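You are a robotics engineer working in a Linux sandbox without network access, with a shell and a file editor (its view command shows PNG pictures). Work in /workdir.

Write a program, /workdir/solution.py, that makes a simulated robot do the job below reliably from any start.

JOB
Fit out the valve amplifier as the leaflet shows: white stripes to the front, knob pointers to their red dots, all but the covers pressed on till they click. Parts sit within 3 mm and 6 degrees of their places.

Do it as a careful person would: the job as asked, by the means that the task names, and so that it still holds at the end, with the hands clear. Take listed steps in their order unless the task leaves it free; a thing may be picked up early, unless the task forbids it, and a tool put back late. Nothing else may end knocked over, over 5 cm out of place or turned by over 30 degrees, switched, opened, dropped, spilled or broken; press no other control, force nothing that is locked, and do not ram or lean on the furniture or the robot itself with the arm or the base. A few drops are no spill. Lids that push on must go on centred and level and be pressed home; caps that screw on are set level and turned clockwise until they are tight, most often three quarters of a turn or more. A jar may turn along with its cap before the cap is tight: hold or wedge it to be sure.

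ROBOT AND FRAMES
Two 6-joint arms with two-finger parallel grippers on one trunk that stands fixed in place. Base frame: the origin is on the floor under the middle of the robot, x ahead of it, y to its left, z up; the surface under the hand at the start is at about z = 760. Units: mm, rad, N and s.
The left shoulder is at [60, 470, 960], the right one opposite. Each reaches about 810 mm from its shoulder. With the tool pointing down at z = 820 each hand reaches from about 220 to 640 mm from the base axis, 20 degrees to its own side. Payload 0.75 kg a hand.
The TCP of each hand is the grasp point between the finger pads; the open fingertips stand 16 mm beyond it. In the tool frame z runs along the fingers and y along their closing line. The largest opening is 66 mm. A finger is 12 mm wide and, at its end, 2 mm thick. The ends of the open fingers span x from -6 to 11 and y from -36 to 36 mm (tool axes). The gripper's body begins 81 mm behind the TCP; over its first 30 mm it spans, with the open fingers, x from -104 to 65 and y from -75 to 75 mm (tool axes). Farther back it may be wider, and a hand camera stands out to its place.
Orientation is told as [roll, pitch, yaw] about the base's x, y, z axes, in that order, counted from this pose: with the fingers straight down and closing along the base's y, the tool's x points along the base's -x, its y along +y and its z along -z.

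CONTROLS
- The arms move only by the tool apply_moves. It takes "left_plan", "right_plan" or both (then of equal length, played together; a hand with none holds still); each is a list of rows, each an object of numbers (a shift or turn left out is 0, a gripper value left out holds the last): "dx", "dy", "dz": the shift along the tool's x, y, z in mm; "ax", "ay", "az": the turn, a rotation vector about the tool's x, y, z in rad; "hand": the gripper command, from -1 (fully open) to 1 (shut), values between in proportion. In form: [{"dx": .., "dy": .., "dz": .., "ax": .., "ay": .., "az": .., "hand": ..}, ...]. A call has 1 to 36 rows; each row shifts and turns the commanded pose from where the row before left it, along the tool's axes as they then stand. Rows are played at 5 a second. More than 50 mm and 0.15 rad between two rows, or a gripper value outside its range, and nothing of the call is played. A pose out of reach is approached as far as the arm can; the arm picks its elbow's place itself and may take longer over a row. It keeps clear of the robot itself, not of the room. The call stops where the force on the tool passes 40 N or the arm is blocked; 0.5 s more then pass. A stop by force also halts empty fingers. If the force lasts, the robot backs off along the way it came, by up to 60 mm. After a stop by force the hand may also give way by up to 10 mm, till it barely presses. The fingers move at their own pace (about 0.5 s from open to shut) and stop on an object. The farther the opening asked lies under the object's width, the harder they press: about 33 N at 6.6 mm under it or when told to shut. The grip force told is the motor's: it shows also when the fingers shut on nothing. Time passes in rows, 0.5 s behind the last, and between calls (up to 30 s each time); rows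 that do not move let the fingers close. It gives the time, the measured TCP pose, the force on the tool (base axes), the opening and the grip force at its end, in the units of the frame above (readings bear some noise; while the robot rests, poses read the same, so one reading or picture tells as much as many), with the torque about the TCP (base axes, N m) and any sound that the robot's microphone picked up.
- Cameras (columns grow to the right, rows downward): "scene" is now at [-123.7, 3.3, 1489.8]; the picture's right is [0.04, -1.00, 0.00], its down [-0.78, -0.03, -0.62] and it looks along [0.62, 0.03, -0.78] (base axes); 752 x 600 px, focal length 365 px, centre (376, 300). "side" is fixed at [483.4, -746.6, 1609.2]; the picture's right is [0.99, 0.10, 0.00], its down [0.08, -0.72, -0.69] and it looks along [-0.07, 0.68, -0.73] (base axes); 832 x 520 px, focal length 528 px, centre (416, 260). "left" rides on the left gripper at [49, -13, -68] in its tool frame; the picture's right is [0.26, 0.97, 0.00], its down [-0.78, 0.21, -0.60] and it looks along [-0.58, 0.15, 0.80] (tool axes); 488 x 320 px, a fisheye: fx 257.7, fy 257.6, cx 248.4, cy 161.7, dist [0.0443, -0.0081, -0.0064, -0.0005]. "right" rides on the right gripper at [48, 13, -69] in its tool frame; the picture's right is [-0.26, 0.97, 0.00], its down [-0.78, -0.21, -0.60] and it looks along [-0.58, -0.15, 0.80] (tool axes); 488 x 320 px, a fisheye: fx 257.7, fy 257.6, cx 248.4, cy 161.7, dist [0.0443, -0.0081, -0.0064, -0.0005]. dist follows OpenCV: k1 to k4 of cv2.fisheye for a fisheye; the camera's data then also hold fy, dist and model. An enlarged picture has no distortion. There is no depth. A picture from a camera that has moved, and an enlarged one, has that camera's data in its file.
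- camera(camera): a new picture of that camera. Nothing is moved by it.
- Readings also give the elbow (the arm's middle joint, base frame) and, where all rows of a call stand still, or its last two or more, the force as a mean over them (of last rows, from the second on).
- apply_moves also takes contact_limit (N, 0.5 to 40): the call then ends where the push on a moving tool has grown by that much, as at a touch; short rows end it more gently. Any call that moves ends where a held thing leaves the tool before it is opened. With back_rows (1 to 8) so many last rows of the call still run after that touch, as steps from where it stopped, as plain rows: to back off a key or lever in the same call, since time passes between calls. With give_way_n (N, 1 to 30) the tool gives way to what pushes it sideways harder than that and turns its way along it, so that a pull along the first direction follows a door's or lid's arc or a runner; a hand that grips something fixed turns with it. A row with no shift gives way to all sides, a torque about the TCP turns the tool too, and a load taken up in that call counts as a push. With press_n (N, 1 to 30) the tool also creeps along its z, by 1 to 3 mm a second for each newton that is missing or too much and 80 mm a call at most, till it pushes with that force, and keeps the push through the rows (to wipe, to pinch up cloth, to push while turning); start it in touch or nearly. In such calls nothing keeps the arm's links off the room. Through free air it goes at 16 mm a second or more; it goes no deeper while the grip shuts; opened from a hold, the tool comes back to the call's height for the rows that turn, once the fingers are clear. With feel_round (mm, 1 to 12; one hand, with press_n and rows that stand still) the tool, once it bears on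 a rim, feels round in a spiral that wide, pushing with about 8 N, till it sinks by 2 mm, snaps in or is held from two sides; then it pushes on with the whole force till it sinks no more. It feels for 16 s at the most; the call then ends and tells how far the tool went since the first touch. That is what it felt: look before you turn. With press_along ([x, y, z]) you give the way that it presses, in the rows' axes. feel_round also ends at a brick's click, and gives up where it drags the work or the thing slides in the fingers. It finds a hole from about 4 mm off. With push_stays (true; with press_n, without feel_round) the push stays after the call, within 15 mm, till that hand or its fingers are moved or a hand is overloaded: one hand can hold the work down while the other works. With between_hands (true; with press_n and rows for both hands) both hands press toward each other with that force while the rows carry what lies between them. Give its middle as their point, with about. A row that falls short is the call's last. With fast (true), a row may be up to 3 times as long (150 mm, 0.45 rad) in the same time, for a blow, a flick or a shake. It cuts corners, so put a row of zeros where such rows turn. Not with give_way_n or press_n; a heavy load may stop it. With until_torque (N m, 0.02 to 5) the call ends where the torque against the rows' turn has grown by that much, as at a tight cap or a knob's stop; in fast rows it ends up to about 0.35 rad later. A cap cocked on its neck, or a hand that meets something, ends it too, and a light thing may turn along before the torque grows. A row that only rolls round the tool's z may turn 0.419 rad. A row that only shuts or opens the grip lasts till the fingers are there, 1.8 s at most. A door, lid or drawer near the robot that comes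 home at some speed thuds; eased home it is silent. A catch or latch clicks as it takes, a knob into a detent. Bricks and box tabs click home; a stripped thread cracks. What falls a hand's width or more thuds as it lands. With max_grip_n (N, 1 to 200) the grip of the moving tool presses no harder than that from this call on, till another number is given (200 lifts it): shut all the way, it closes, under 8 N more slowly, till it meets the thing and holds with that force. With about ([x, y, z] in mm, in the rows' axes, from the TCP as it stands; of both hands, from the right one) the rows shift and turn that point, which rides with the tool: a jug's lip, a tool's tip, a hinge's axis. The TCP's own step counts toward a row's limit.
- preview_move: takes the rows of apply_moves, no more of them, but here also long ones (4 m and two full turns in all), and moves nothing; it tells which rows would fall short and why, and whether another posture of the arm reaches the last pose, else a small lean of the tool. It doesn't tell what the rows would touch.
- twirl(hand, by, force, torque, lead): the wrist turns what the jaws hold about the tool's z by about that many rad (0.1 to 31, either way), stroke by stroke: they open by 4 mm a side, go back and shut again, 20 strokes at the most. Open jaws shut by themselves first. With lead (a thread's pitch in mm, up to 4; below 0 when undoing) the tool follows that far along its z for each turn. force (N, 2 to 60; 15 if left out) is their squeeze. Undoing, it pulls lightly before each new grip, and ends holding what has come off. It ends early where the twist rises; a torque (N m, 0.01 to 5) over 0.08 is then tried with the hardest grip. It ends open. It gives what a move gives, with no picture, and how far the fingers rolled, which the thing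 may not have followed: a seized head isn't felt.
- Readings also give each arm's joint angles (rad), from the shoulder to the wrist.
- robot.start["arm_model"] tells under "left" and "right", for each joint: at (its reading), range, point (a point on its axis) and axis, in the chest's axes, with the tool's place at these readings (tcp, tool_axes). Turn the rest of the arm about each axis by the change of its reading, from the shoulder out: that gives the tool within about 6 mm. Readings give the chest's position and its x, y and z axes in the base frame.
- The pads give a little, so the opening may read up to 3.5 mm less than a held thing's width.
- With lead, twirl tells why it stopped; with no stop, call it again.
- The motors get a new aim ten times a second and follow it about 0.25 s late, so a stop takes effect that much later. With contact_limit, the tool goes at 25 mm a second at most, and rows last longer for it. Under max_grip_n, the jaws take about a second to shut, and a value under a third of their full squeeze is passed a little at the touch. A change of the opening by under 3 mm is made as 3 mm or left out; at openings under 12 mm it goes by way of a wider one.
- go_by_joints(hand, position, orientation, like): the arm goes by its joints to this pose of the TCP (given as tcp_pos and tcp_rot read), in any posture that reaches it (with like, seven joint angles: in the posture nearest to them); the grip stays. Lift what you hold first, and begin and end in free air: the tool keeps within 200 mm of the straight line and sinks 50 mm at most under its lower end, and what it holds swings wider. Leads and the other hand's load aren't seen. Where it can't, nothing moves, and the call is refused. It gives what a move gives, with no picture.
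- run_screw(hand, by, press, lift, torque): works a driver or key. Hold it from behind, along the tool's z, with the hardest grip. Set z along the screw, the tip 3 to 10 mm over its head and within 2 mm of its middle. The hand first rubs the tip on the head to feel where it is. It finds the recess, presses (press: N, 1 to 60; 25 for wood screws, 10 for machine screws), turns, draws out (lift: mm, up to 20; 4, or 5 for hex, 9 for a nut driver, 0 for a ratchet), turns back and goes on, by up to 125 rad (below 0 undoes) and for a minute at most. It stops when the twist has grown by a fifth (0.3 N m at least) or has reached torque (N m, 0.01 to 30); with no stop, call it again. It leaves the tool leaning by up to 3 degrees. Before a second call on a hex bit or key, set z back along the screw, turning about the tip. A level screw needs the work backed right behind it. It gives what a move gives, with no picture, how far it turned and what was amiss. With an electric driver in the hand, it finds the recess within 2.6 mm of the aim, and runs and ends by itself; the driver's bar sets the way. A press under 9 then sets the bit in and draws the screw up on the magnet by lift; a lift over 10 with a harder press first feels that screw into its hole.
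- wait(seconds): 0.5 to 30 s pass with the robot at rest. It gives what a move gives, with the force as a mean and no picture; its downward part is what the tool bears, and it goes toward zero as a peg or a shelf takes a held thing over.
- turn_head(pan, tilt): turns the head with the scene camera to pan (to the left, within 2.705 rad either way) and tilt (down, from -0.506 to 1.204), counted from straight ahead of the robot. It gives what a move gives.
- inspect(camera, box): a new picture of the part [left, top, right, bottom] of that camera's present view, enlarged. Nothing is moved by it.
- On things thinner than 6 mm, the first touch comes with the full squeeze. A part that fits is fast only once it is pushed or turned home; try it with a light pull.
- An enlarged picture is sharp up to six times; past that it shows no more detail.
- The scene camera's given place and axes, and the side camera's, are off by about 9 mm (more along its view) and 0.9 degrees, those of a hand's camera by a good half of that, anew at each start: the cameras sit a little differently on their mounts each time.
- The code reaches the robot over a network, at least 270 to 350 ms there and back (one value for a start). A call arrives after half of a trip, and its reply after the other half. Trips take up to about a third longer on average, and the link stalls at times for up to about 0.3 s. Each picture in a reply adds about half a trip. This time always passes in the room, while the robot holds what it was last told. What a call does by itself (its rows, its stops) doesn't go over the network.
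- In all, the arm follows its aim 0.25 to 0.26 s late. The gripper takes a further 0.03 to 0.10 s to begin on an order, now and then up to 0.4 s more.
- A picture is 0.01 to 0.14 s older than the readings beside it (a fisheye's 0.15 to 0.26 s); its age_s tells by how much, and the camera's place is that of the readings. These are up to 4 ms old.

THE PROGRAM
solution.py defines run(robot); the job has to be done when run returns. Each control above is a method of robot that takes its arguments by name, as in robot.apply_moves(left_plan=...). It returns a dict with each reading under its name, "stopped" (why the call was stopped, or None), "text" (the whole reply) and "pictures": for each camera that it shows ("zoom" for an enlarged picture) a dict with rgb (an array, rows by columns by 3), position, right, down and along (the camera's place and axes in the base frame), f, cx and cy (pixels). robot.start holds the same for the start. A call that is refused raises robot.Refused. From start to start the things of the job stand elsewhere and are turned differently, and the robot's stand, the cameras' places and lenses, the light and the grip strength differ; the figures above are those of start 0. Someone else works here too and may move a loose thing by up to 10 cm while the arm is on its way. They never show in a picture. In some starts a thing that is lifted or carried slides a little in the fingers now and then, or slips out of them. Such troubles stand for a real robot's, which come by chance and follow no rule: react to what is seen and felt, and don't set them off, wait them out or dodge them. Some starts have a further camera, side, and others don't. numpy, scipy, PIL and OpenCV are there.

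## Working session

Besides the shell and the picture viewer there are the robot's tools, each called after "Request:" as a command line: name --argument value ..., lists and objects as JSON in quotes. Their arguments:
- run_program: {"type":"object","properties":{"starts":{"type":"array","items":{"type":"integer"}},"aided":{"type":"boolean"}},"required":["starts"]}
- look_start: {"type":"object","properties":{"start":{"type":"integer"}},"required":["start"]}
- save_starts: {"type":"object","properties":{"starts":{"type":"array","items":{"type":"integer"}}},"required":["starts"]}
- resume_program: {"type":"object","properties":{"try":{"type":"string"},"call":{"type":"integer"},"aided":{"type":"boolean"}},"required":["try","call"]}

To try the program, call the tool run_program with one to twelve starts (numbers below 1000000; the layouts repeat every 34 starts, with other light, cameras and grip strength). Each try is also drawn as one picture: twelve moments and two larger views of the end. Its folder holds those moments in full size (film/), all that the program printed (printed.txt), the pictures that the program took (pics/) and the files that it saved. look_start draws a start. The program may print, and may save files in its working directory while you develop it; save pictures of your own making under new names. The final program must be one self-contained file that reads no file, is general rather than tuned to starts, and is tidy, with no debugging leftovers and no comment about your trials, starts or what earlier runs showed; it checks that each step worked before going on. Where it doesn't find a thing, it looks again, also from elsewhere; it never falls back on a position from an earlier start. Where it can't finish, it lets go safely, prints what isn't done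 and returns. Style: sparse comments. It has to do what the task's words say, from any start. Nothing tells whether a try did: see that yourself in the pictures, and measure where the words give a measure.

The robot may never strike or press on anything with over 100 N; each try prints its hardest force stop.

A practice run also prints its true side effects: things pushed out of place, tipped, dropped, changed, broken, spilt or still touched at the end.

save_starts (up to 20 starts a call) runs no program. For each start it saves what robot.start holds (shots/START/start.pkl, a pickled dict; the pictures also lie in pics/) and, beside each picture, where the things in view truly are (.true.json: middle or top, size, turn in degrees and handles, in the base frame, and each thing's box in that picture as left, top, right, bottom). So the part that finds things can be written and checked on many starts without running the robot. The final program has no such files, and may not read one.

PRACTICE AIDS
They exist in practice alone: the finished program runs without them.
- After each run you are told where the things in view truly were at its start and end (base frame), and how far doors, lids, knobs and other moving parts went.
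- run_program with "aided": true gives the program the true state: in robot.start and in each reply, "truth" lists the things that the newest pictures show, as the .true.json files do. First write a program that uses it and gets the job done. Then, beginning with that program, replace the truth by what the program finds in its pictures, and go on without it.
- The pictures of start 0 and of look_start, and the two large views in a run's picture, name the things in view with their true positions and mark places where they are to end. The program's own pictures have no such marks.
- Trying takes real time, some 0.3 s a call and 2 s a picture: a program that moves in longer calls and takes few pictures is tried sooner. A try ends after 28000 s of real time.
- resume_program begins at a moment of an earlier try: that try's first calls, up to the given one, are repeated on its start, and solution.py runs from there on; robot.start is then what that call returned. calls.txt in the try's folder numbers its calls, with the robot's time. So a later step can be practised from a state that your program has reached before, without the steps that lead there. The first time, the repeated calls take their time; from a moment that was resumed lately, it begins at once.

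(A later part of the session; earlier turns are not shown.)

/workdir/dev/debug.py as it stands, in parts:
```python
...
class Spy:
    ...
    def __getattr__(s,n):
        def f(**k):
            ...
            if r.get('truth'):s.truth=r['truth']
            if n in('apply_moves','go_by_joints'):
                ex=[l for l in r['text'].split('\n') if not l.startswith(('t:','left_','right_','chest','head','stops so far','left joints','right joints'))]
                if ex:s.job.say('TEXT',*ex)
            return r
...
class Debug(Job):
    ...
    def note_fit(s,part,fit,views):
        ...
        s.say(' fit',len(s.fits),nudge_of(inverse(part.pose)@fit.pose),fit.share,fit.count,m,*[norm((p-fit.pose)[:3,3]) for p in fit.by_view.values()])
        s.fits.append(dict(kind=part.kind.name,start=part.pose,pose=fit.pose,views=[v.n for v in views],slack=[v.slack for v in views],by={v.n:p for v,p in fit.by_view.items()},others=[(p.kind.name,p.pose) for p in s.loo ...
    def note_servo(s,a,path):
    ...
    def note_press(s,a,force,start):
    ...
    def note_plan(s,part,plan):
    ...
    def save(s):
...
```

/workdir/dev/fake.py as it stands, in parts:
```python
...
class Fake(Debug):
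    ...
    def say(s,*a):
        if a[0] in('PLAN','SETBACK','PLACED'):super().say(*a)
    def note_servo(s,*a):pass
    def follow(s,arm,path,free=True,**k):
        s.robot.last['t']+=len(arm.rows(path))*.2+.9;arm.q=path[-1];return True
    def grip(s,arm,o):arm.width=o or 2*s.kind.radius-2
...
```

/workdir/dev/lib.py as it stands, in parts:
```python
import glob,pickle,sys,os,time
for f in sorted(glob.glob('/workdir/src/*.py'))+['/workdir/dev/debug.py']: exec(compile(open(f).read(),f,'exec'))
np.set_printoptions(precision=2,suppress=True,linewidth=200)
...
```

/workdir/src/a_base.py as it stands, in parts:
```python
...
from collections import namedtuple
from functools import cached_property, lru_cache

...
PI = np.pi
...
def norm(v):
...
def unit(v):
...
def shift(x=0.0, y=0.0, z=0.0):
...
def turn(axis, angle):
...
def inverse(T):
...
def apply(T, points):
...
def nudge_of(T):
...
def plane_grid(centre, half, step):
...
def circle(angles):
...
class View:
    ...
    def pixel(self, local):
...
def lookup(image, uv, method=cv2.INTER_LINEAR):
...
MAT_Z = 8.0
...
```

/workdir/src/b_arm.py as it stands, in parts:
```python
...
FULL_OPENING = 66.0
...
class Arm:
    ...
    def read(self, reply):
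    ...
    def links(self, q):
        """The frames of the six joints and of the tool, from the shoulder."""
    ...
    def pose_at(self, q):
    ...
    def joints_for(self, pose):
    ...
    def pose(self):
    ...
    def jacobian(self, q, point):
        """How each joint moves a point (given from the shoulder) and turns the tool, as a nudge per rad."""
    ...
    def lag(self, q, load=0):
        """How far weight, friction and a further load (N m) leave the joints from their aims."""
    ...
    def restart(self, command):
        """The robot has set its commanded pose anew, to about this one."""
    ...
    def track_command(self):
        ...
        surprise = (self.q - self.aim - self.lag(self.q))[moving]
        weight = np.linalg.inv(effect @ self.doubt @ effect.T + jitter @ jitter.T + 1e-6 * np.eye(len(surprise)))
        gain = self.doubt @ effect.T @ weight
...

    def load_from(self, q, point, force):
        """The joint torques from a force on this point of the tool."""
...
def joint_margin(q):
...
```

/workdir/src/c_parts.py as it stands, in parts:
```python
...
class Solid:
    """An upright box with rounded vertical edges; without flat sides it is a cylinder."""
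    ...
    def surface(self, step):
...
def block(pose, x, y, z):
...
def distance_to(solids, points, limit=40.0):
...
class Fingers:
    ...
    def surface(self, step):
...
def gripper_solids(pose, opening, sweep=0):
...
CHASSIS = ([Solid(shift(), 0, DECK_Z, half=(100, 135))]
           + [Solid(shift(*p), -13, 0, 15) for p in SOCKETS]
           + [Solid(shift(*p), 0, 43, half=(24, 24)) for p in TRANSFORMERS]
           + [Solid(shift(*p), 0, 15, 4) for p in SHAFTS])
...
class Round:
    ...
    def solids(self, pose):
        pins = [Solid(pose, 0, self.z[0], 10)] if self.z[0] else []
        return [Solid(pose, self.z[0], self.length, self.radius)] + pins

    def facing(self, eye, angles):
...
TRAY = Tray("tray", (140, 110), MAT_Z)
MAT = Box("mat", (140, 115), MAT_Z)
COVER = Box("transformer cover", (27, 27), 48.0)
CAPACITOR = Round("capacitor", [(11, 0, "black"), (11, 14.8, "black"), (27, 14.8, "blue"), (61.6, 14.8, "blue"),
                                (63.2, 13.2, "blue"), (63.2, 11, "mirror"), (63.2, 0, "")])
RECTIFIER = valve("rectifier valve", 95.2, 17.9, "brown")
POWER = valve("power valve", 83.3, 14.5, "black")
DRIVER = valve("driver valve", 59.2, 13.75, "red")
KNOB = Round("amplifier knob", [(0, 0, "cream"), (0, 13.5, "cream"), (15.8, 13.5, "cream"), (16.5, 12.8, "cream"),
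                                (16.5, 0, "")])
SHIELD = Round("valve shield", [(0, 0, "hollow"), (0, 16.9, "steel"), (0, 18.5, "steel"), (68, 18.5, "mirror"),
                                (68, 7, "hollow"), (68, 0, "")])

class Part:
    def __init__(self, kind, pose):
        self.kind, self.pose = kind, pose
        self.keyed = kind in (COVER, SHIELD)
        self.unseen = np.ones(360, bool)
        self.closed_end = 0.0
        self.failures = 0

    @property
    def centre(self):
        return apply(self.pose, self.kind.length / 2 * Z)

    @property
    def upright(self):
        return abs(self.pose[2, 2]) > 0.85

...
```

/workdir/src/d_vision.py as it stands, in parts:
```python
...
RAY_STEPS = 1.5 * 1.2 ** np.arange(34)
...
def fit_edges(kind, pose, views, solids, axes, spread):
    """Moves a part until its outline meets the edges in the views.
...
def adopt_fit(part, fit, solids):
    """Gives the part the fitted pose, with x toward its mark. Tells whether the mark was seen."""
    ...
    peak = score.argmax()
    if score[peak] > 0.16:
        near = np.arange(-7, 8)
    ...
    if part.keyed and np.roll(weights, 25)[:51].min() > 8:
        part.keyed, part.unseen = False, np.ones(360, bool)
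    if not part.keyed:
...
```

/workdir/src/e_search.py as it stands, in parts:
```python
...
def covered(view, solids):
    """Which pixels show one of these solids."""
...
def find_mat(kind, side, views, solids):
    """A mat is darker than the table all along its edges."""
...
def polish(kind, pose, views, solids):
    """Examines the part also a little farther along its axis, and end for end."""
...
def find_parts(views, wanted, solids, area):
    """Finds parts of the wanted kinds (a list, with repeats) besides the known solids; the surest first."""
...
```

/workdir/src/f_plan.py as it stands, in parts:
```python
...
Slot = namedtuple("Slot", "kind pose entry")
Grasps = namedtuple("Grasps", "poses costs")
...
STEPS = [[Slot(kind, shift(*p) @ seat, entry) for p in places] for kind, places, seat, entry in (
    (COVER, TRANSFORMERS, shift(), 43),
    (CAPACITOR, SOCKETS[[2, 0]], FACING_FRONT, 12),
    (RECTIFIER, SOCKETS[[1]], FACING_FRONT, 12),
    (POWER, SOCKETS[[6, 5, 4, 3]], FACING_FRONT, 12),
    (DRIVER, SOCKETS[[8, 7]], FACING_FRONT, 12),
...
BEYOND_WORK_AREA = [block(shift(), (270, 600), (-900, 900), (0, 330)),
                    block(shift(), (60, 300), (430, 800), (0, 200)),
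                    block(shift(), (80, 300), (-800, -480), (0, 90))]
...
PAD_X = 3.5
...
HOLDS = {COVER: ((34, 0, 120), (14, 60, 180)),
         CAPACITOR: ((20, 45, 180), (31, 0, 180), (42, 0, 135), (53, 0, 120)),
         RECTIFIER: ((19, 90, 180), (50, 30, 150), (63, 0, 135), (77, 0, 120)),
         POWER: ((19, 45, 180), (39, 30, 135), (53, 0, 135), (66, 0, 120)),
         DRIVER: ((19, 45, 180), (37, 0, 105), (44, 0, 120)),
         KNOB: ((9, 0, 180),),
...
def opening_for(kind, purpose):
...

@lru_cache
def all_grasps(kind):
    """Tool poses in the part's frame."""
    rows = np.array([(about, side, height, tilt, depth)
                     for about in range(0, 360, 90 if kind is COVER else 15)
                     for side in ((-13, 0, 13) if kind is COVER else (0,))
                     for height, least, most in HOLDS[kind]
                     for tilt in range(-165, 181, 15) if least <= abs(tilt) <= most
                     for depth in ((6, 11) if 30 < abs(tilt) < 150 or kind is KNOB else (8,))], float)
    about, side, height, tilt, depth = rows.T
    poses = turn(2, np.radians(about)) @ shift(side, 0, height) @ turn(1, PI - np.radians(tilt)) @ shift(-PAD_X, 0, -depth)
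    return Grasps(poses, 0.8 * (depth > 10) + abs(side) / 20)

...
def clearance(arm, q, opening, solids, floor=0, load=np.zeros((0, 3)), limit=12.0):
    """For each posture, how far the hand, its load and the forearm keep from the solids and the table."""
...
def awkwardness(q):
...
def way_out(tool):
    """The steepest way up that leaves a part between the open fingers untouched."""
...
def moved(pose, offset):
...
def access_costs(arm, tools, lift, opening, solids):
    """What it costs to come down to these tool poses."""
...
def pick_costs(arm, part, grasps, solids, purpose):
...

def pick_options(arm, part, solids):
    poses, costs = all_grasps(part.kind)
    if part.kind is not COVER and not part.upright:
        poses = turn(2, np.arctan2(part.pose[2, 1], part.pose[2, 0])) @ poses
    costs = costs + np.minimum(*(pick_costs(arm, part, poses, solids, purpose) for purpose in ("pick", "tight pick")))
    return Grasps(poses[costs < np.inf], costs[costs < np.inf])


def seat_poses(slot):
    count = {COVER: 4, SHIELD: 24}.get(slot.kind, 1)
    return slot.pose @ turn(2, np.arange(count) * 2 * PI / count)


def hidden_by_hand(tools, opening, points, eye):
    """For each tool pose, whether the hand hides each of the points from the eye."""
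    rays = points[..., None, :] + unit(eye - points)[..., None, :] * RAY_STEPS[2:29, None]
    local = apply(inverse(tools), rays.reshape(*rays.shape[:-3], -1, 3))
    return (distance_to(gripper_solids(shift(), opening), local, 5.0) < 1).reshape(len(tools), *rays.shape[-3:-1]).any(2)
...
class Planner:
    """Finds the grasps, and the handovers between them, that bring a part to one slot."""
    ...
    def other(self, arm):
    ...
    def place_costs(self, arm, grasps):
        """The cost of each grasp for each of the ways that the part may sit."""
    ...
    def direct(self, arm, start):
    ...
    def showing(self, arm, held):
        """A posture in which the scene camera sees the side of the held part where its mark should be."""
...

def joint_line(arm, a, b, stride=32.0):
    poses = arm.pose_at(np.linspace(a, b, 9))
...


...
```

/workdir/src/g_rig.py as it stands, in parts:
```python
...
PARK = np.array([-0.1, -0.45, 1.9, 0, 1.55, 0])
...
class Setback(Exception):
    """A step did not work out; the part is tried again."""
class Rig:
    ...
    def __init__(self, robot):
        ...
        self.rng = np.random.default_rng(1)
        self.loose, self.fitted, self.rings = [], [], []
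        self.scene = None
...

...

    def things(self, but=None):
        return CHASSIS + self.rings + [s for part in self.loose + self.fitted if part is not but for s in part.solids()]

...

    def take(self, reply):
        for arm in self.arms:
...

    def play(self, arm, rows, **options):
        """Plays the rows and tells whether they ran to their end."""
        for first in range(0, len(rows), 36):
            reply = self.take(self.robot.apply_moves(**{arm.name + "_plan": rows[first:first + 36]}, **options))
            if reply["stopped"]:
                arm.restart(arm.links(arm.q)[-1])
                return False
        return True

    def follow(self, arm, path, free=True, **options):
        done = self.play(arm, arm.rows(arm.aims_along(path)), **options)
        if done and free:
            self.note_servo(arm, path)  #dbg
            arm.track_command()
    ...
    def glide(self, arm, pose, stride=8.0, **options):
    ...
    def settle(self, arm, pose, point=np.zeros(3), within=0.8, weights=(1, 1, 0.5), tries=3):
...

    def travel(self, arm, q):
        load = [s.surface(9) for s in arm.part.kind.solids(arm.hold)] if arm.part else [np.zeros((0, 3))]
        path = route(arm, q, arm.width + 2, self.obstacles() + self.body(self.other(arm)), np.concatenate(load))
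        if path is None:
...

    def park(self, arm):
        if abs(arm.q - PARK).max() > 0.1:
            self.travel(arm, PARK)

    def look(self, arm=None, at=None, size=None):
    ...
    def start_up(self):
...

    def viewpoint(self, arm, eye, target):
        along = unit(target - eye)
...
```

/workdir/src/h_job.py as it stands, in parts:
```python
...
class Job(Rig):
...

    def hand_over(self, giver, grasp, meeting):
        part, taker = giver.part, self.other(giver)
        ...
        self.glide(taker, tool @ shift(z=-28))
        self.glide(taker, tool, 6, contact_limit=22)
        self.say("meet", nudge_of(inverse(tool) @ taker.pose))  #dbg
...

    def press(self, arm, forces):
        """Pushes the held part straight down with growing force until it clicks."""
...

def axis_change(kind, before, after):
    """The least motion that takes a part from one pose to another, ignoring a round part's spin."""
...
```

View /workdir/v/a.png

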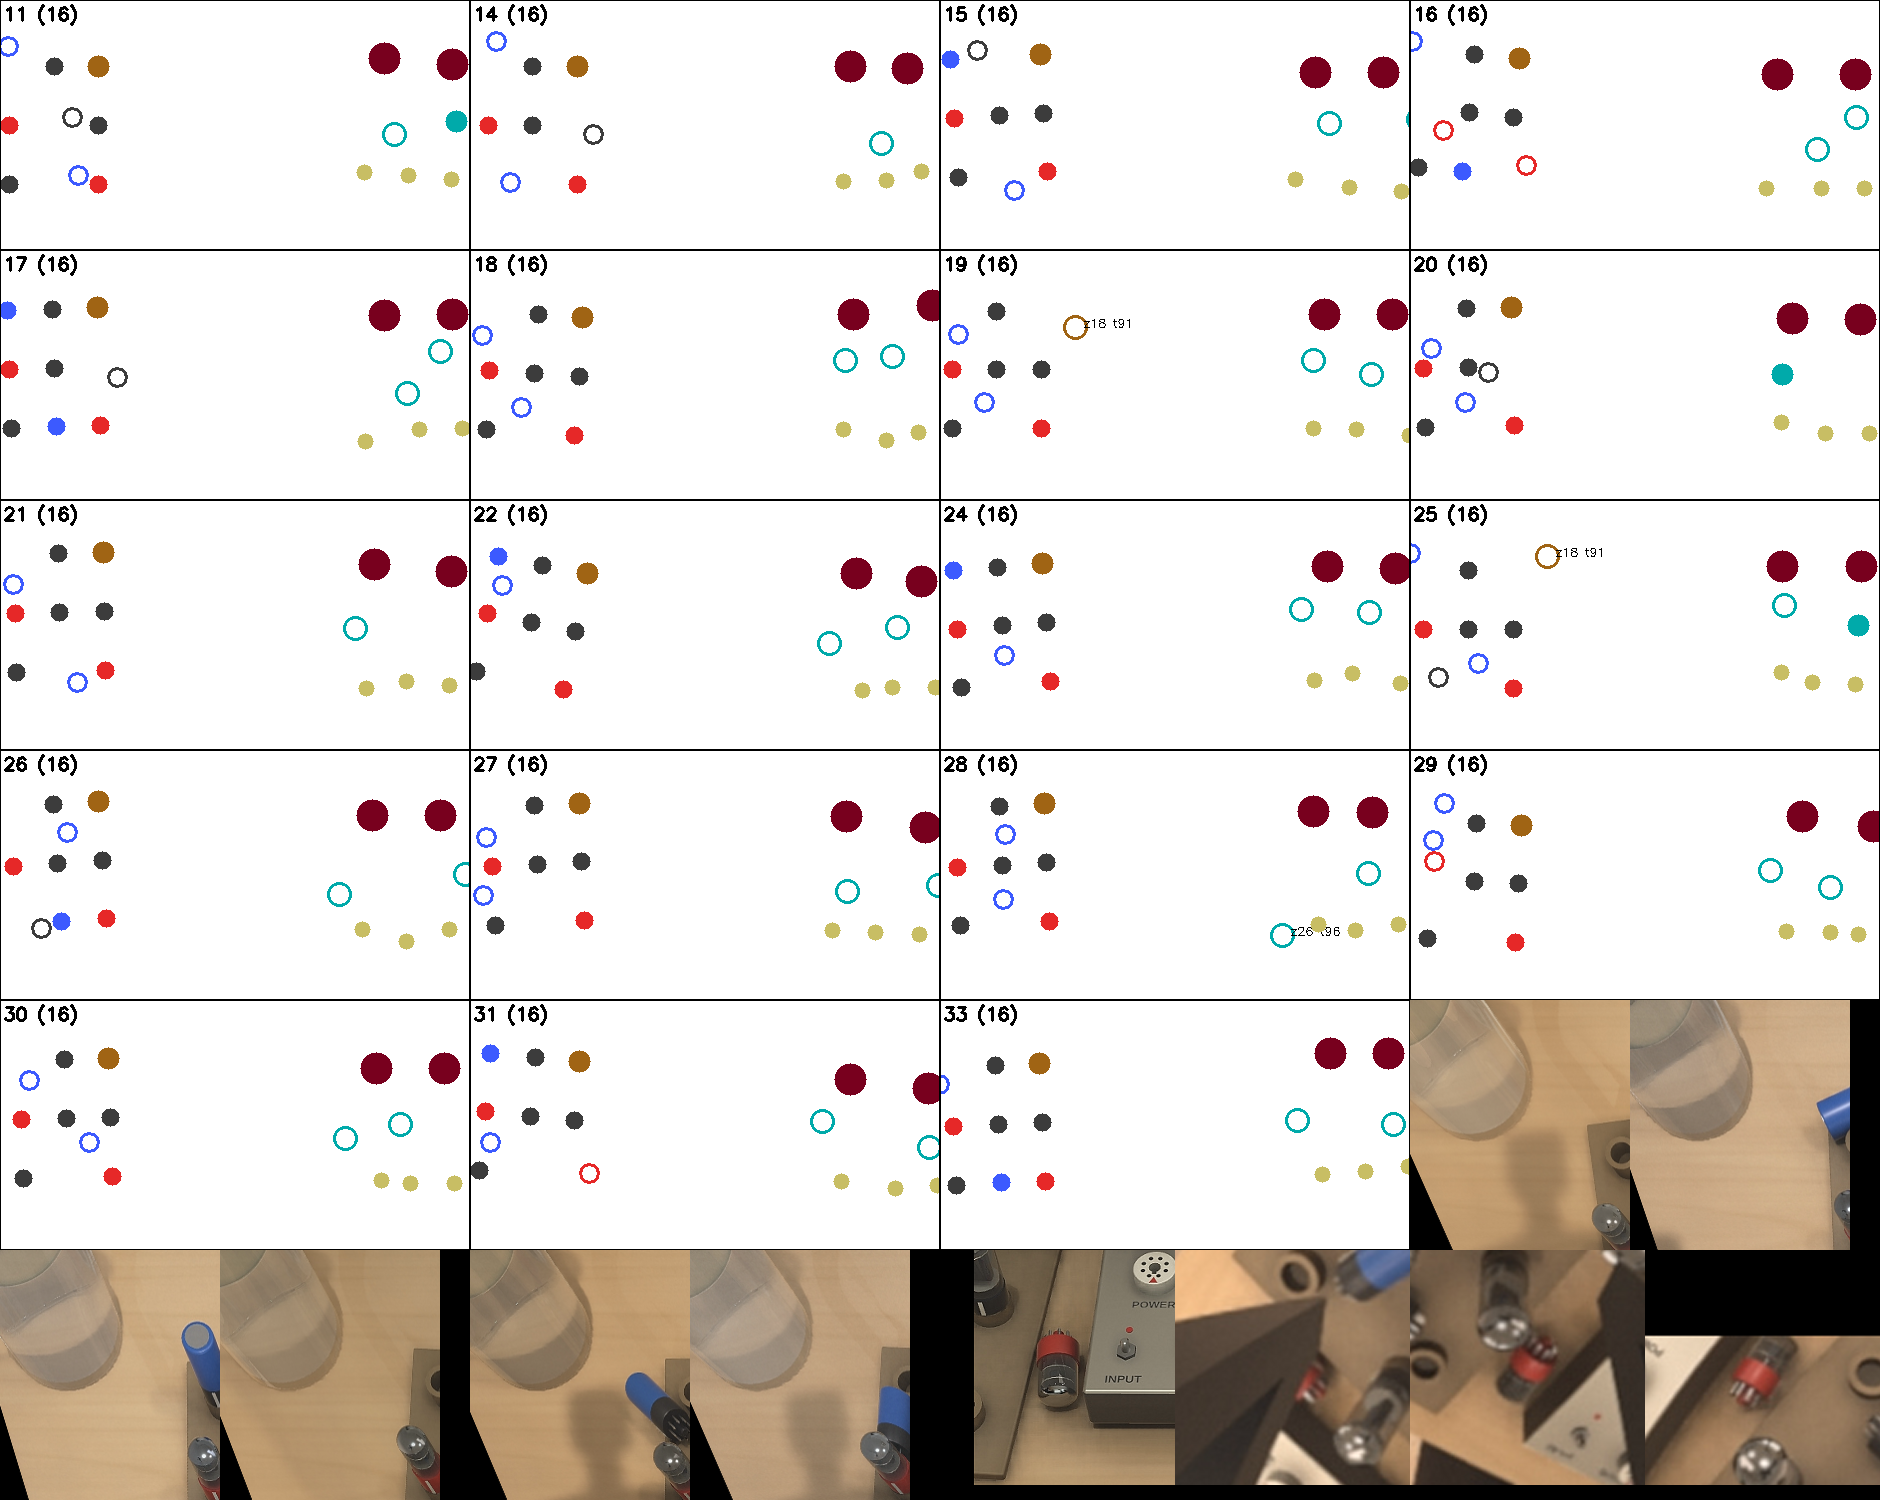

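```bash
cd /workdir && python3 - <<'E'
def edit(p,*pairs):
    p='/workdir/src/'+p;s=open(p).read()
    for a,b in pairs:
        if isinstance(a,tuple):i=s.index(a[0]);j=s.index(a[1],i) if a[1] else len(s);s=s[:i]+b+s[j:]
        else:assert s.count(a)==1,(a,s.count(a));s=s.replace(a,b)
    open(p,'w').write(s)
import inspect
open('/workdir/dev/ed.py','w').write('''def edit(p,*pairs):
    p=p if p.startswith('/') else '/workdir/src/'+p;s=open(p).read()
    for a,b in pairs:
        if isinstance(a,tuple):i=s.index(a[0]);j=s.index(a[1],i+1) if a[1] else len(s);s=s[:i]+b+s[j:]
        else:assert s.count(a)==1,(a,s.count(a));s=s.replace(a,b)
    open(p,'w').write(s)
''')
edit('b_arm.py',('''        weight = np.linalg.inv(effect''','''        if norm((self.jacobian(self.q, self.command[:3, 3])[:3, moving] @ surprise)) > 4:
            self.restart(self.command)
        weight = np.linalg.inv(effect'''))
edit('c_parts.py',('''        return [Solid(pose, self.z[0], self.length, self.radius)] + pins
''','''        if "glass" not in self.colours:
            return [Solid(pose, self.z[0], self.length, self.radius)] + pins
        return pins + [Solid(pose, 11, 31, 14.8), Solid(pose, 31, self.length - 3.5, self.r[3]),
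                       Solid(pose, self.length - 16, self.length, 0.65 * self.r[3])]
'''))
edit('d_vision.py',('''    if score[peak] > 0.16:''','''    if score[peak] > {DRIVER: 0.2, RECTIFIER: 0.24, KNOB: 0.2}.get(part.kind, 0.3):'''))
edit('f_plan.py',
('''                    block(shift(), (60, 300), (430, 800), (0, 200)),''','''                    block(shift(140, 450) @ turn(2, PI / 4), (0, 300), (-300, 300), (0, 200)),'''),
(('def pick_options(','def seat_poses('),'''def pick_options(arm, part, solids):
    def usable(poses, costs):
        costs = costs + np.minimum(*(pick_costs(arm, part, poses, solids, purpose) for purpose in ("pick", "tight pick")))
        return Grasps(poses[costs < np.inf], costs[costs < np.inf])

    poses, costs = all_grasps(part.kind)
    if part.kind is COVER or part.upright:
        return usable(poses, costs)
    upward = turn(2, np.arctan2(part.pose[2, 1], part.pose[2, 0]))
    options = usable(upward @ poses, costs)
    if len(options.costs) < 12:
        poses, costs = odd_grasps(part.kind)
        options = Grasps(*map(np.concatenate, zip(options, usable(upward @ poses, costs))))
    return options


'''),
('''@lru_cache
def gripper_cloud(''','''@lru_cache
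def odd_grasps(kind):
    """More grasps from the side of x, for a part that lies in a narrow place."""
    lowest, highest = HOLDS[kind][0][0] - 4, HOLDS[kind][-1][0] + 5
    rows = np.random.default_rng(0).uniform([-0.7, lowest, 0.4, 7], [0.7, highest, PI - 0.4, 12], (4000, 4))
    about, height, tilt, depth = rows[(kind is not RECTIFIER) | (abs(rows[:, 1] - 34) > 12)].T
    poses = turn(2, PI + about) @ shift(z=height) @ turn(1, tilt) @ turn(2, PI * np.arange(len(tilt))) @ shift(-PAD_X, 0, -depth)
    return Grasps(poses, 0.5 + (depth - 7) / 5)


@lru_cache
def gripper_cloud('''),
('''def joint_line(''','''def resting_places(arm, mats, solids, keep_free):
    """Where the held part may be put down: an empty ring of the tray or else a free spot on a mat."""
    kind, held, options = arm.part.kind, inverse(arm.hold), []
    yaws = turn(2, np.arange(24) * PI / 12)
    spots = np.concatenate([apply(mat.pose, plane_grid(MAT_Z * Z, (96, 72), 24)).reshape(-1, 3) for mat in mats])
    if kind in PLUGS:
        options.append((apply(mats[0].pose, TRAY.RINGS), shift(z=1), 11, 0))
    else:
        options.append((spots, shift(), 0, 0))
    roll = turn(2, -np.arctan2(held[1, 2], held[0, 2]))
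    options.append((spots, shift(-kind.length / 2, 0, kind.radius) @ turn(1, PI / 2) @ roll, 0, 30))
    body = np.concatenate([solid.surface(12) for solid in kind.solids(shift())])
    best = np.inf, None
    for places, rest, entry, penalty in options:
        poses = (shift(*places.T)[:, None] @ yaws @ rest).reshape(-1, 4, 4)
        points = apply(poses, body[apply(rest, body)[:, 2] > (28 if entry else 12)])
        room = distance_to([solid for solid in solids if solid.half[2] > MAT_Z / 2], points, 25.0).min(1)
        costs = penalty + (25 - room) / 5 * (not entry) + norm(poses[:, :2, 3] - arm.pose[:2, 3]) / 200 + poses[:, 0, 0]
        costs[(room < 4) | (distance_to(keep_free, apply(poses, body), 5.0).min(1) < 4)] = np.inf
        chosen = np.argsort(costs)[:400]
        costs = costs[chosen] + access_costs(arm, poses[chosen] @ held, 40, opening_for(kind, "pick"), solids)
        if costs.min() < best[0]:
            best = costs.min(), Slot(kind, poses[chosen[costs.argmin()]], entry)
    return best[1]


def joint_line('''))
edit('c_parts.py',('''

class Part:''','''PLUGS = (CAPACITOR, RECTIFIER, POWER, DRIVER)


class Part:'''))
edit('g_rig.py',
('self.loose, self.fitted, self.rings = [], [], []','self.mats, self.loose, self.fitted = [], [], []'),
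(('    def things(','    def take('),'''    def things(self, *but):
        return CHASSIS + [s for part in self.mats + self.loose + self.fitted if part not in but for s in part.solids()]

    def obstacles(self, *but):
        return self.things(*but) + BEYOND_WORK_AREA

'''),
(('    def play(','    def follow('),'''    def play(self, arm, rows, **options):
        """Plays the rows, lets the arm come to rest and tells whether they ran to their end."""
        for first in range(0, len(rows), 36):
            reply = self.take(self.robot.apply_moves(**{arm.name + "_plan": rows[first:first + 36]}, **options))
            done = not reply["stopped"] and "out of reach" not in reply["text"]
            if not done:
                for each in self.arms if reply["stopped"] else [arm]:
                    each.restart(each.links(each.q)[-1])
                break
        self.take(self.robot.wait(seconds=0.5))
        return done

'''),
('''    def travel(self, arm, q):''','''    def travel(self, arm, q, keep_out=()):'''),
('''self.obstacles() + self.body(self.other(arm)), np''','''[*self.obstacles(), *self.body(self.other(arm)), *keep_out], np'''),
('''    def park(self, arm):
        if abs(arm.q - PARK).max() > 0.1:
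            self.travel(arm, PARK)
''','''    def park(self, *arms):
        for arm in arms:
            if abs(arm.q - PARK).max() > 0.1:
                self.travel(arm, PARK)
'''),
(('    def viewpoint(',None),'''    def viewpoints(self, arm, points, distance, count, hiding, keep_out):
        """Postures in which the hand's camera sees the points, from sides that differ as much as they can."""
        cameras = shift(*self.rng.choice(points, 9000).T)
        cameras[:, :3, :3] = Rotation.from_quat(self.rng.normal(size=(9000, 4))).as_matrix()
        cameras = cameras[cameras[:, 2, 2] < -0.5] @ shift(z=-distance) @ turn(0, -0.2)
        q = arm.joints_for(cameras @ inverse(arm.mount))
        q = q[(awkwardness(q) < 1) & (abs(q[:, 3]) < 1.5)][:350]
        q = q[clearance(arm, q, FULL_OPENING, [*self.obstacles(), *keep_out], limit=21) > 20]
        if not len(q):
            return []
        arm.lens.pose = arm.mount
        open_view = np.float32(~covered(arm.lens, gripper_solids(shift(), FULL_OPENING)[:1]))
        cameras = arm.pose_at(q) @ arm.mount
        rays = unit(cameras[:, None, :3, 3] - points)
        seen = lookup(open_view, arm.lens.pixel(apply(inverse(cameras), points)))
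        seen *= (distance_to(hiding, points[:, None] + rays[:, :, None] * RAY_STEPS[8:25, None], 2.0) > 1).all(2)
        worth, chosen = seen * np.minimum(norm(rays - unit(self.scene.pose[:3, 3] - points)), 1), []
        for _ in range(count):
            best = worth.sum(1).argmax()
            worth = worth * (1 - seen[best] * (1 - 0.7 * np.minimum(norm(rays - rays[best]), 1)))
            chosen.append(q[best])
        return sorted(chosen, key=lambda posture: posture[5])

    def look_around(self, arm, points, distance, count, hiding=(), keep_out=(), zoom=()):
        views = []
        self.park(self.other(arm))
        self.grip(arm, FULL_OPENING)
        for q in self.viewpoints(arm, points, distance, count, hiding, keep_out):
            with suppress(Setback):
                self.travel(arm, q, keep_out)
                views.append(self.look(arm, *zoom))
        return views


'''))
edit('a_base.py',('from functools','from contextlib import suppress\nfrom functools'))
s=open('/workdir/src/h_job.py').read();tail=s[s.index('def axis_change('):]
ho=s[s.index('    def hand_over('):s.index('    def press(')]
open('/workdir/src/h_job.py','w').write('''# ---------------------------------------------------------------- keeping track of the parts

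WORK_AREA = plane_grid(10 * X, (240, 560), CELL)
ANY_PART = [block(shift(), (-200, 250), (-550, 550), (0, 115))]
PAD = shift(PAD_X, 0, 8)
FINGERTIPS = np.array([PAD_X, 0, 16])


class Watcher(Rig):
    def missing(self):
        kinds = [slot.kind for step in STEPS for slot in step]
        for part in self.loose + self.fitted + [arm.part for arm in self.arms if arm.part]:
            kinds.remove(part.kind)
        return kinds

    def overview(self):
        self.park(*self.arms)
        return [self.look(None, np.array([10, y, 30.0]), 380) for y in (310, -290)]

    def still_there(self, part, views):
        fit = fit_edges(part.kind, part.pose, views, self.things(part), shift(*part.centre), (3, 3, 0.3, 1, 1, 4))
        self.note_still(part, fit)  #dbg
        if fit.count < 50:
            return True
        if fit.share > 0.25 and not part.upright and norm((fit.pose - part.pose)[:3, 3]) > 3:
            part.pose = fit.pose
        return fit.share > 0.22 and norm((fit.pose - part.pose)[:3, 3]) < 5

    def survey(self, needed):
        """Checks that the loose parts lie where they did, and searches for those that don't."""
        views, known = self.overview(), len(self.loose)
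        self.loose = [part for part in self.loose if self.still_there(part, views)]
        if len(self.loose) == known and needed not in self.missing():
            return
        for arm in self.arms:
            ground = plane_grid(np.array([0, 290 * arm.side, 30]), (140, 140), 35).reshape(-1, 3)
            views += self.look_around(arm, ground, 260, 8, self.things(), ANY_PART)
            self.travel(arm, PARK, ANY_PART)
        self.mats = [Part(kind, find_mat(kind, side, views, self.things(*self.mats)).pose) for kind, side in ((TRAY, 1), (MAT, -1))]
        self.loose += find_parts(views, self.missing(), self.things(), WORK_AREA)
        self.note_survey(views)  #dbg

    def study(self, part):
        """Looks at a lying part from nearby, to tell its ends apart and to find its mark."""
        arm, solids = self.arms[int(part.centre[1] < 0)], self.things(part)
        views = [self.look(None, part.centre, 200)]
        views[0].slack = 2.0
        axis = apply(part.pose, np.linspace(0, part.kind.length, 5)[:, None] * Z)
        views += self.look_around(arm, axis, 160, 4, solids, zoom=(part.centre, part.kind.length + 70))
        sighting = polish(part.kind, part.pose, views, solids)
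        self.note_fit(part, sighting.fit, views)  #dbg
        if sighting.fit.share < 0.25:
            self.loose.remove(part)
            raise Setback("the part is no longer there")
        part.forget_mark()
        adopt_fit(part, sighting.fit, solids)
        self.say("study", sighting.score, part.keyed, part.closed_end)  #dbg

    def measure(self, part, cameras, axes, spread):
        """Fits the part to new pictures; cameras maps each arm (None: the scene) to how far it may be off.

        Tells whether its mark was seen, or None if the part wasn't.
        """
        views = []
        for arm, slack in cameras.items():
            views.append(self.look(arm, part.centre, 0.6 * part.kind.length + 60 if arm else 200))
            views[-1].slack = slack
        solids, fits = self.things(part), []
        for wider in (1, 2.5, 4):
            if not fits or fits[-1].share < 0.36:
                fits.append(fit_edges(part.kind, part.pose, views, solids, axes, wider * np.array(spread)))
        fit = fits[np.argmax([each.share - 0.03 * i for i, each in enumerate(fits)])]
        self.note_fit(part, fit, views)  #dbg
        return adopt_fit(part, fit, solids) if fit.share > 0.27 else None

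    def holding(self, arm, kind):
        return abs(arm.width + 1.5 - 2 * kind.radius) < 3.5 or kind is RECTIFIER and 26 < arm.width < 36

    def check_hold(self, arm, trust_scene=False):
        """Measures how the part lies in the hand; tells whether its mark was seen."""
        part = arm.part
        if not self.holding(arm, part.kind):
            raise Setback("the part slipped out")
        part.pose = arm.pose @ arm.hold
        cameras = {arm: 0.8, None: 0.2} if trust_scene else {arm: 0.3, None: 1.5}
        marked = self.measure(part, cameras, arm.pose @ PAD, (2, 1.2, 2, 1.5, 5, 1.5))
        if marked is None:
            raise Setback("the part is not where the hand took it")
        arm.hold = inverse(arm.pose) @ part.pose
        return marked


# ---------------------------------------------------------------- handling the parts

'''+tail+'''def top_of(part):
    return max(solid.surface(6)[:, 2].max() for solid in part.solids())


class Handler(Watcher):
    def grasp(self, arm, part, grasp):
        """Comes down on a part that stands or lies free, and shuts the fingers on it."""
        solids = self.obstacles(part)
        purpose = min(("pick", "tight pick"), key=lambda each: pick_costs(arm, part, grasp[None], solids, each)[0])
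        tool, before = part.pose @ grasp, part.pose
        up, over = way_out(tool), top_of(part) - tool[2, 3]
        self.park(self.other(arm))
        self.grip(arm, opening_for(part.kind, purpose))
        self.travel(arm, arm.joints_for(moved(tool, up * max(35, over + 28))))
        spread = (3, 3, 1, 1, 1, 5) if part.upright else (3, 3, 1, 3, 3, 6)
        if self.measure(part, {arm: 0.1, None: 2.0}, shift(*part.centre), spread) is None:
            self.loose = [each for each in self.loose if each is not part]
            raise Setback("the part is no longer there")
        planned, tool = tool, axis_change(part.kind, before, part.pose) @ tool
        if norm((tool - planned)[:3, 3]) > 6:
            raise Setback("the part has moved")
        self.glide(arm, moved(tool, up * max(12, over + 19)))
        self.glide(arm, tool, 6, free=False, contact_limit=18)
        self.say("pick", purpose, nudge_of(inverse(tool) @ arm.pose), arm.force)  #dbg
        if norm((arm.pose - tool)[:3, 3]) < 5:
            self.settle(arm, tool, within=1.3, tries=2)
            self.grip(arm, 0)
        self.say("width", arm.width)  #dbg
        if not self.holding(arm, part.kind):
            part.failures += 1
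            self.grip(arm, opening_for(part.kind, purpose))
            self.glide(arm, moved(arm.pose, 45 * up))
            raise Setback("the grasp failed")
        self.loose, self.fitted = ([each for each in parts if each is not part] for parts in (self.loose, self.fitted))
        arm.part, arm.hold = part, centred(part.kind, inverse(arm.pose) @ part.pose)

    def pick(self, arm, part, grasp):
        self.grasp(arm, part, grasp)
        self.glide(arm, moved(arm.pose, 30 * way_out(arm.pose)), 6)
        self.check_hold(arm)

    def release(self, arm, among):
        part = arm.part
        arm.part, part.pose = None, arm.pose @ arm.hold
        among.append(part)
        self.grip(arm, opening_for(part.kind, "place"))
        self.glide(arm, moved(arm.pose, max(30, top_of(part) - arm.pose[2, 3] + 28) * way_out(arm.pose)))

'''+ho.replace("self.glide(taker, tool, 6, contact_limit=22)","self.glide(taker, tool, 6, free=False, contact_limit=22)")+'''    def lower(self, arm, slot):
        """Lowers the held part into a slot, feeling for the way in; tells whether its mark was seen last."""
        def tool(height):
            return shift(*offset[:2], height) @ slot.pose @ inverse(arm.hold)

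        offsets = np.r_[np.zeros((2, 3)), 1.5 * circle(np.arange(6) * PI / 3), 3 * circle(np.arange(8) * PI / 4)]
        offset = offsets[0]
        self.park(self.other(arm))
        self.travel(arm, arm.joints_for(tool(slot.entry + 16)))
        self.clicked = False
        for attempt, offset in enumerate(offsets):
            if attempt in (0, 1, 2, 8):
                marked = self.check_hold(arm, trust_scene=abs(slot.pose[1, 3]) < 135)
                change = nudge_of(inverse(arm.pose) @ tool(slot.entry + 16))
                if norm(change[:3]) > 15 or norm(change[3:]) > 20 or joint_margin(arm.joints_for(tool(0))) < -0.05:
                    raise Setback("the part sits in the hand otherwise than planned")
            self.glide(arm, tool(slot.entry + 6), 5)
            self.settle(arm, tool(slot.entry + 3), arm.hold[:3, 3], within=0.7, weights=(1, 1, 0.3), tries=4)
            if not slot.entry:
                break
            self.glide(arm, tool(slot.entry - 4.5), 2.5, free=False)
            self.say("probe", attempt, nudge_of(inverse(shift(z=slot.entry) @ slot.pose) @ arm.pose @ arm.hold), arm.force)  #dbg
            if (arm.pose @ arm.hold - slot.pose)[2, 3] < slot.entry - 2.7:
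                break
            self.glide(arm, tool(slot.entry + 14), 5)
        else:
            raise Setback("it would not go in")
        self.glide(arm, tool(1 if slot.entry else 0), 4, free=False, contact_limit=20)
        self.say("down", nudge_of(inverse(slot.pose) @ arm.pose @ arm.hold), arm.force)  #dbg
        return marked

    def press(self, arm, point, forces=(8, 16, 23, 29, 35, 41, 46, 51)):
        """Pushes this point of the tool straight down with growing force until something clicks."""
        start, trim = arm.pose, 0
        for force in forces:
            q = arm.joints_for(shift(z=arm.pose[2, 3] - start[2, 3]) @ start)
            trim = trim + 0.6 * (q - arm.q)
            load = arm.load_from(q, point, force * Z)
            arm.heading = np.clip(-load / 0.3, -1, 1)
            done = self.play(arm, arm.rows(np.linspace(arm.aim, q + trim - arm.lag(q, load), 4)[1:]))
            self.note_press(arm, force, start)  #dbg
            if self.clicked or not done or norm(arm.force) > 35 or norm((arm.pose - start)[:3, 3] * [1, 1, 0.6]) > 4:
                break
        arm.heading = np.zeros(6)
        self.play(arm, arm.rows(np.linspace(arm.aim, arm.q - arm.lag(arm.q), 4)[1:]))

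    def push_home(self, part):
        """Presses on the top of a part that stands in its place."""
        opening = 22 if part.kind is SHIELD else 13
        tilts = np.repeat([0, 0.12, -0.12, 0.25, -0.25], 24)
        tools = (shift(*part.pose[:2, 3], top_of(part)) @ turn(2, np.arange(120) * PI / 12) @ turn(1, PI + tilts)
                 @ shift(*-FINGERTIPS))
        costs = np.array([access_costs(arm, tools, 25, opening, self.obstacles(part)) + 20 * abs(tilts)
                          + norm(arm.base[:2, 3] - part.centre[:2]) / 200 for arm in self.arms])
        if costs.min() == np.inf:
            raise Setback("its top is out of reach")
        arm, tool = self.arms[costs.min(1).argmin()], tools[costs.min(0).argmin()]
        self.grip(arm, opening)
        self.travel(arm, arm.joints_for(moved(tool, 25 * Z)))
        self.settle(arm, moved(tool, 5 * Z), FINGERTIPS, weights=(1, 1, 0.3))
        self.glide(arm, tool, 2.5, free=False)
        self.press(arm, FINGERTIPS)
        self.glide(arm, moved(tool, 30 * Z))

    def twist(self, part, slot):
        """Turns a part that stands in its place until its mark points the right way."""
        angle = np.clip(-yaw_error(part, slot), -1.7, 1.7)
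        solids, choices = self.obstacles(part), []
        for arm in self.arms:
            poses, costs = pick_options(arm, part, solids)
            costs = costs + 10 * (1 + poses[:, 2, 2])
            for share in (0.25, 0.5, 0.75, 1):
                turned = turn(2, share * angle) @ poses
                costs += pick_costs(arm, part, turned, solids, "place") / 4
                costs[abs(arm.joints_for(part.pose @ turned) - arm.joints_for(part.pose @ poses)).max(1) > 2.5] = np.inf
            choices += [(cost, arm, pose) for cost, pose in zip(costs, poses) if cost < np.inf]
        if not choices:
            raise Setback("there is no room to turn it")
        _, arm, grasp = min(choices, key=lambda choice: choice[0])
        self.grasp(arm, part, grasp)
        turns = turn(2, np.linspace(0, angle, int(abs(angle) / 0.06) + 3)[1:])
        self.follow(arm, arm.joints_for(arm.pose @ arm.hold @ turns @ inverse(arm.hold)), free=False)
        self.release(arm, self.fitted)

    def set_aside(self, arm, keep_free=()):
        slot = resting_place(arm, self.mats, self.obstacles(), keep_free)
        if slot is None:
            raise Setback("there is no room to put the part down")
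        self.say("ASIDE", arm.part.kind.name, slot.pose[:3, 3], slot.entry)  #dbg
        self.lower(arm, slot)
        self.release(arm, self.loose)


def yaw_error(part, slot):
    turned = inverse(slot.pose) @ part.pose
    return 0.0 if part.kind in (COVER, SHIELD) else np.arctan2(turned[1, 0], turned[0, 0])


# ---------------------------------------------------------------- the job

class Job(Handler):
    def planner(self, slot):
        return Planner(self.arms, slot, self.obstacles(), self.scene.pose[:3, 3], self.rng)

    def holder(self):
        return next((arm for arm in self.arms if arm.part), None)

    def options(self, part, *without):
        return {arm: start for arm in self.arms if len((start := pick_options(arm, part, self.obstacles(part, *without))).costs)}

    def choose(self, slot, last_slot):
        """The loose part that suits this slot best, as against the step's last slot."""
        planners = [self.planner(slot), self.planner(last_slot)]

        def rank(part):
            starts = self.options(part)
            here, there = (min((min(planner.direct(arm, start).cost, start.costs.min() + 8) for arm, start in starts.items()),
                               default=500) for planner in planners)
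            return here - 0.8 * there + 3 * part.failures

        parts = [part for part in self.loose if part.kind is slot.kind]
        if not parts:
            raise Setback("the part was not found")
        return min(parts, key=rank)

    def make_room(self, part):
        """Moves away a neighbour that keeps the fingers from the part."""
        near = [each for each in self.loose if each is not part and norm(each.centre - part.centre) < 110]
        free = {each: starts for each in near if (starts := self.options(each))}
        for count in (1, 2, 3):
            choices = []
            for group in combinations(near, count):
                if free.keys() & group and (starts := self.options(part, *group)):
                    cost, _, grasp = cheapest(starts)
                    cost += 6 / sum(len(start.costs) for start in starts.values())
                    cost += sum(3 * each.failures + 4 * (not each.upright) for each in group)
                    choices += [(cost + cheapest(free[each])[0], each, grasp) for each in group if each in free]
            if choices:
                _, blocker, grasp = min(choices, key=lambda choice: choice[0])
                tool = part.pose @ grasp
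                needed = [s for rise in (0, 15) for s in gripper_solids(moved(tool, rise * way_out(tool)), 2 * part.kind.radius, 13)]
                _, arm, grasp = cheapest(free[blocker])
                self.say("BLOCKER", count, blocker.kind.name, blocker.centre)  #dbg
                blocker.failures += 1
                self.pick(arm, blocker, grasp)
                self.set_aside(arm, needed)
                return
        raise Setback("the fingers cannot get at the part")

    def fetch(self, slot, last_slot):
        """Picks up a part for the slot, after clearing the way to it."""
        for _ in range(5):
            self.survey(slot.kind)
            part = self.choose(slot, last_slot)
            if not part.upright:
                self.study(part)
            starts = self.options(part)
            if plan := self.planner(slot).plan(starts, part.keyed):
                self.note_plan(part, plan)  #dbg
                self.pick(plan.arm, part, plan.grasps[0])
                return
            if starts:
                _, arm, grasp = cheapest(starts)
                self.pick(arm, part, grasp)
                self.set_aside(arm)
            else:
                self.make_room(part)
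        raise Setback("the fingers cannot get at the part")

    def deliver(self, slot):
        """Brings the held part into the slot, from hand to hand where it has to be held another way."""
        planner, part = self.planner(slot), self.holder().part
        for _ in range(6):
            arm = self.holder()
            for _ in range(3):
                if not part.keyed and (q := planner.showing(arm, inverse(arm.hold))) is not None:
                    self.travel(arm, q)
                    self.check_hold(arm)
            held = inverse(arm.hold)[None]
            plan = planner.plan({arm: Grasps(held, np.zeros(1))}, part.keyed)
            if plan is None:
                break
            self.note_plan(part, plan)  #dbg
            if plan.meeting is not None:
                self.hand_over(arm, plan.grasps[1], plan.meeting)
                continue
            marked = self.lower(arm, slot._replace(pose=seat_poses(slot)[planner.place_costs(arm, held).argmin()]))
            if part.kind is COVER or not marked:
                self.press(arm, arm.hold[:3, 3], (4,))
            elif not self.clicked:
                self.press(arm, arm.hold[:3, 3])
            self.release(arm, self.fitted)
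            return part
        raise Setback("no way to its place was found")

    def finish(self, part, slot):
        """Looks at the part in its place, and turns and presses it until it sits right."""
        for _ in range(6):
            self.park(*self.arms)
            part.pose = slot.pose @ turn(2, yaw_error(part, slot))
            marked = self.measure(part, {None: 0.1}, slot.pose, (0.4, 0.4, 2, 0.5, 0.5, 1))
            offset = (part.pose - slot.pose)[:3, 3]
            self.say("CHECK", part.kind.name, marked, self.clicked, offset, np.degrees(yaw_error(part, slot)))  #dbg
            if marked is None or norm(offset[:2]) > 3:
                self.fitted.remove(part)
                raise Setback("the part is not in its place")
            if not marked or abs(yaw_error(part, slot)) > np.radians(3.5):
                self.twist(part, slot)
            elif offset[2] > 2 or not (self.clicked or part.kind is COVER):
                self.push_home(part)
            else:
                return
        raise Setback("the part does not sit right")

    def recover(self, let_go):
        for arm in self.arms:
            if arm.part and not self.holding(arm, arm.part.kind):
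                arm.part = None
        if let_go and self.holder():
            with suppress(Setback):
                self.set_aside(self.holder())

    def fit(self, slot, last_slot):
        part = None
        for attempt in range(1, 13):
            try:
                if part not in self.fitted:
                    if self.holder() and self.holder().part.kind is not slot.kind:
                        self.set_aside(self.holder())
                    if not self.holder():
                        self.fetch(slot, last_slot)
                    part = self.deliver(slot)
                return self.finish(part, slot)
            except Setback as setback:
                self.say("SETBACK", slot.kind.name, setback)  #dbg
                self.recover(let_go=attempt % 3 == 0)
                if attempt == 12:
                    raise


''')
edit('f_plan.py',('def resting_places','def resting_place'),('''def seat_poses(''','''def cheapest(starts):
    """The cost, the arm and the grasp of the best among these options."""
    arm = min(starts, key=lambda each: starts[each].costs.min())
    return starts[arm].costs.min(), arm, starts[arm].poses[starts[arm].costs.argmin()]


def seat_poses('''))
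edit('a_base.py',('lru_cache\n\n','lru_cache\nfrom itertools import combinations\n\n'))
edit('c_parts.py',('''        self.keyed = kind in (COVER, SHIELD)
        self.unseen = np.ones(360, bool)
        self.closed_end = 0.0
        self.failures = 0
''','''        self.failures = 0
        self.forget_mark()

    def forget_mark(self):
        self.keyed = self.kind in (COVER, SHIELD)
        self.unseen = np.ones(360, bool)
        self.closed_end = 0.0
'''))
edit('d_vision.py',('part.keyed, part.unseen = False, np.ones(360, bool)','part.forget_mark()'))
edit('/workdir/dev/debug.py',('''    def note_servo(''','''    def note_still(s,part,fit):
        d=norm((fit.pose-part.pose)[:3,3]);s.extra.setdefault('still',[]).append((part.kind.name,part.upright,fit.share,fit.count,d))
        if fit.count>=50 and (fit.share<.24 or d>4):s.say('STILL?',part.kind.name,part.centre,fit.share,fit.count,d)
    def note_survey(s,views):
        s.extra.setdefault('surveys',[]).append(dict(views=[v.n for v in views],parts=[(p.kind.name,p.pose,p.keyed) for p in s.loose],mats=[m.pose for m in s.mats],fitted=[(p.kind.name,p.pose) for p in s.fitted]))
        s.say('SURVEY',len(views),'missing',[k.name for k in s.missing()],'min',min([p.score for p in s.loose],default=0.))
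    def note_servo('''),("if n in('apply_moves','go_by_joints'):","if n in('apply_moves','go_by_joints','wait'):"),("others=[","mats=[m.pose for m in s.mats],others=["),("s.job.say('TEXT',*ex)","s.job.say('TEXT',*[e[:130] for e in ex])"))
E
cat > dev/e6.py <<'E'
def run(robot):
    s=Debug(robot)
    try:
        s.start_up()
        for step in STEPS:
            for slot in step:
                if s.robot.last['t']>3600:return
                try:s.fit(slot,step[-1])
                except Setback as e:
                    s.say('GAVE UP',slot.kind.name,e)
                    if s.holder():return
    except Exception:s.say(traceback.format_exc())
    finally:s.save()
E
cat > b.sh <<'E'
cd /workdir; cat src/*.py dev/debug.py dev/${1:-e6}.py > solution.py && python3 -c "import solution"
E
sed -i 's/range(1, 13)/range(1, ATTEMPTS + 1)/; s/attempt == 12/attempt == ATTEMPTS/; s/^class Job(Handler):/ATTEMPTS = 12\n\n\nclass Job(Handler):/' src/h_job.py; sed -i '1i ATTEMPTS=6' dev/e6.py; sh b.sh; cat dev/fake.py
```

```text
exec(open('/workdir/dev/lib.py').read())
class FakeRobot:
    start=START0
    class Refused(Exception):pass
class Fake(Debug):
    """ideal kinematic robot for planner tests"""
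    verbose=True
    def __init__(s,D,parts):
        super().__init__(FakeRobot);s.f=sys.stdout if s.verbose else open('/dev/null','w');s.arms=D['A'];s.loose=parts;s.scene=survey_of(D)[0];s.robot.last=dict(START0);s.stat=[]
    def say(s,*a):
        if a[0] in('PLAN','SETBACK','PLACED'):super().say(*a)
    def note_servo(s,*a):pass
    def follow(s,arm,path,free=True,**k):
        s.robot.last['t']+=len(arm.rows(path))*.2+.9;arm.q=path[-1];return True
    def grip(s,arm,o):arm.width=o or 2*s.kind.radius-2
    def measure(s,part,*a):
        if not part.keyed and any(x.part for x in s.arms):part.keyed=True;part.pose=part.pose@turn(2,s.rng.uniform(-1,1))
        return True
    def press(s,*a):s.clicked=True
    def hand_over(s,*a):s.stat[-1]+='h';super().hand_over(*a)
    def place(s,arm,slot,seat):s.stat[-1]+=arm.name[0].upper()+str(int(round(np.degrees(np.arccos(np.clip(-arm.hold[2,2],-1,1))))));return super().place(arm,slot,seat)
    def go(s):
        for step in STEPS:
            for slot in step:
                s.kind=slot.kind;s.stat.append('')
                try:s.fit_slot(slot,step[-1])
                except Setback as e:
                    s.say('SETBACK',slot.kind.name,e);s.stat[-1]+='!'+str(e)
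                    for a in s.arms:a.part=None;a.q=PARK;a.restart(a.links(PARK)[-1])
            s.stat.append('|')Traceback (most recent call last):
  File "<stdin>", line 564, in <module>
  File "<stdin>", line 2, in edit
FileNotFoundError: [Errno 2] No such file or directory: '/workdir/src//workdir/dev/debug.py'
```

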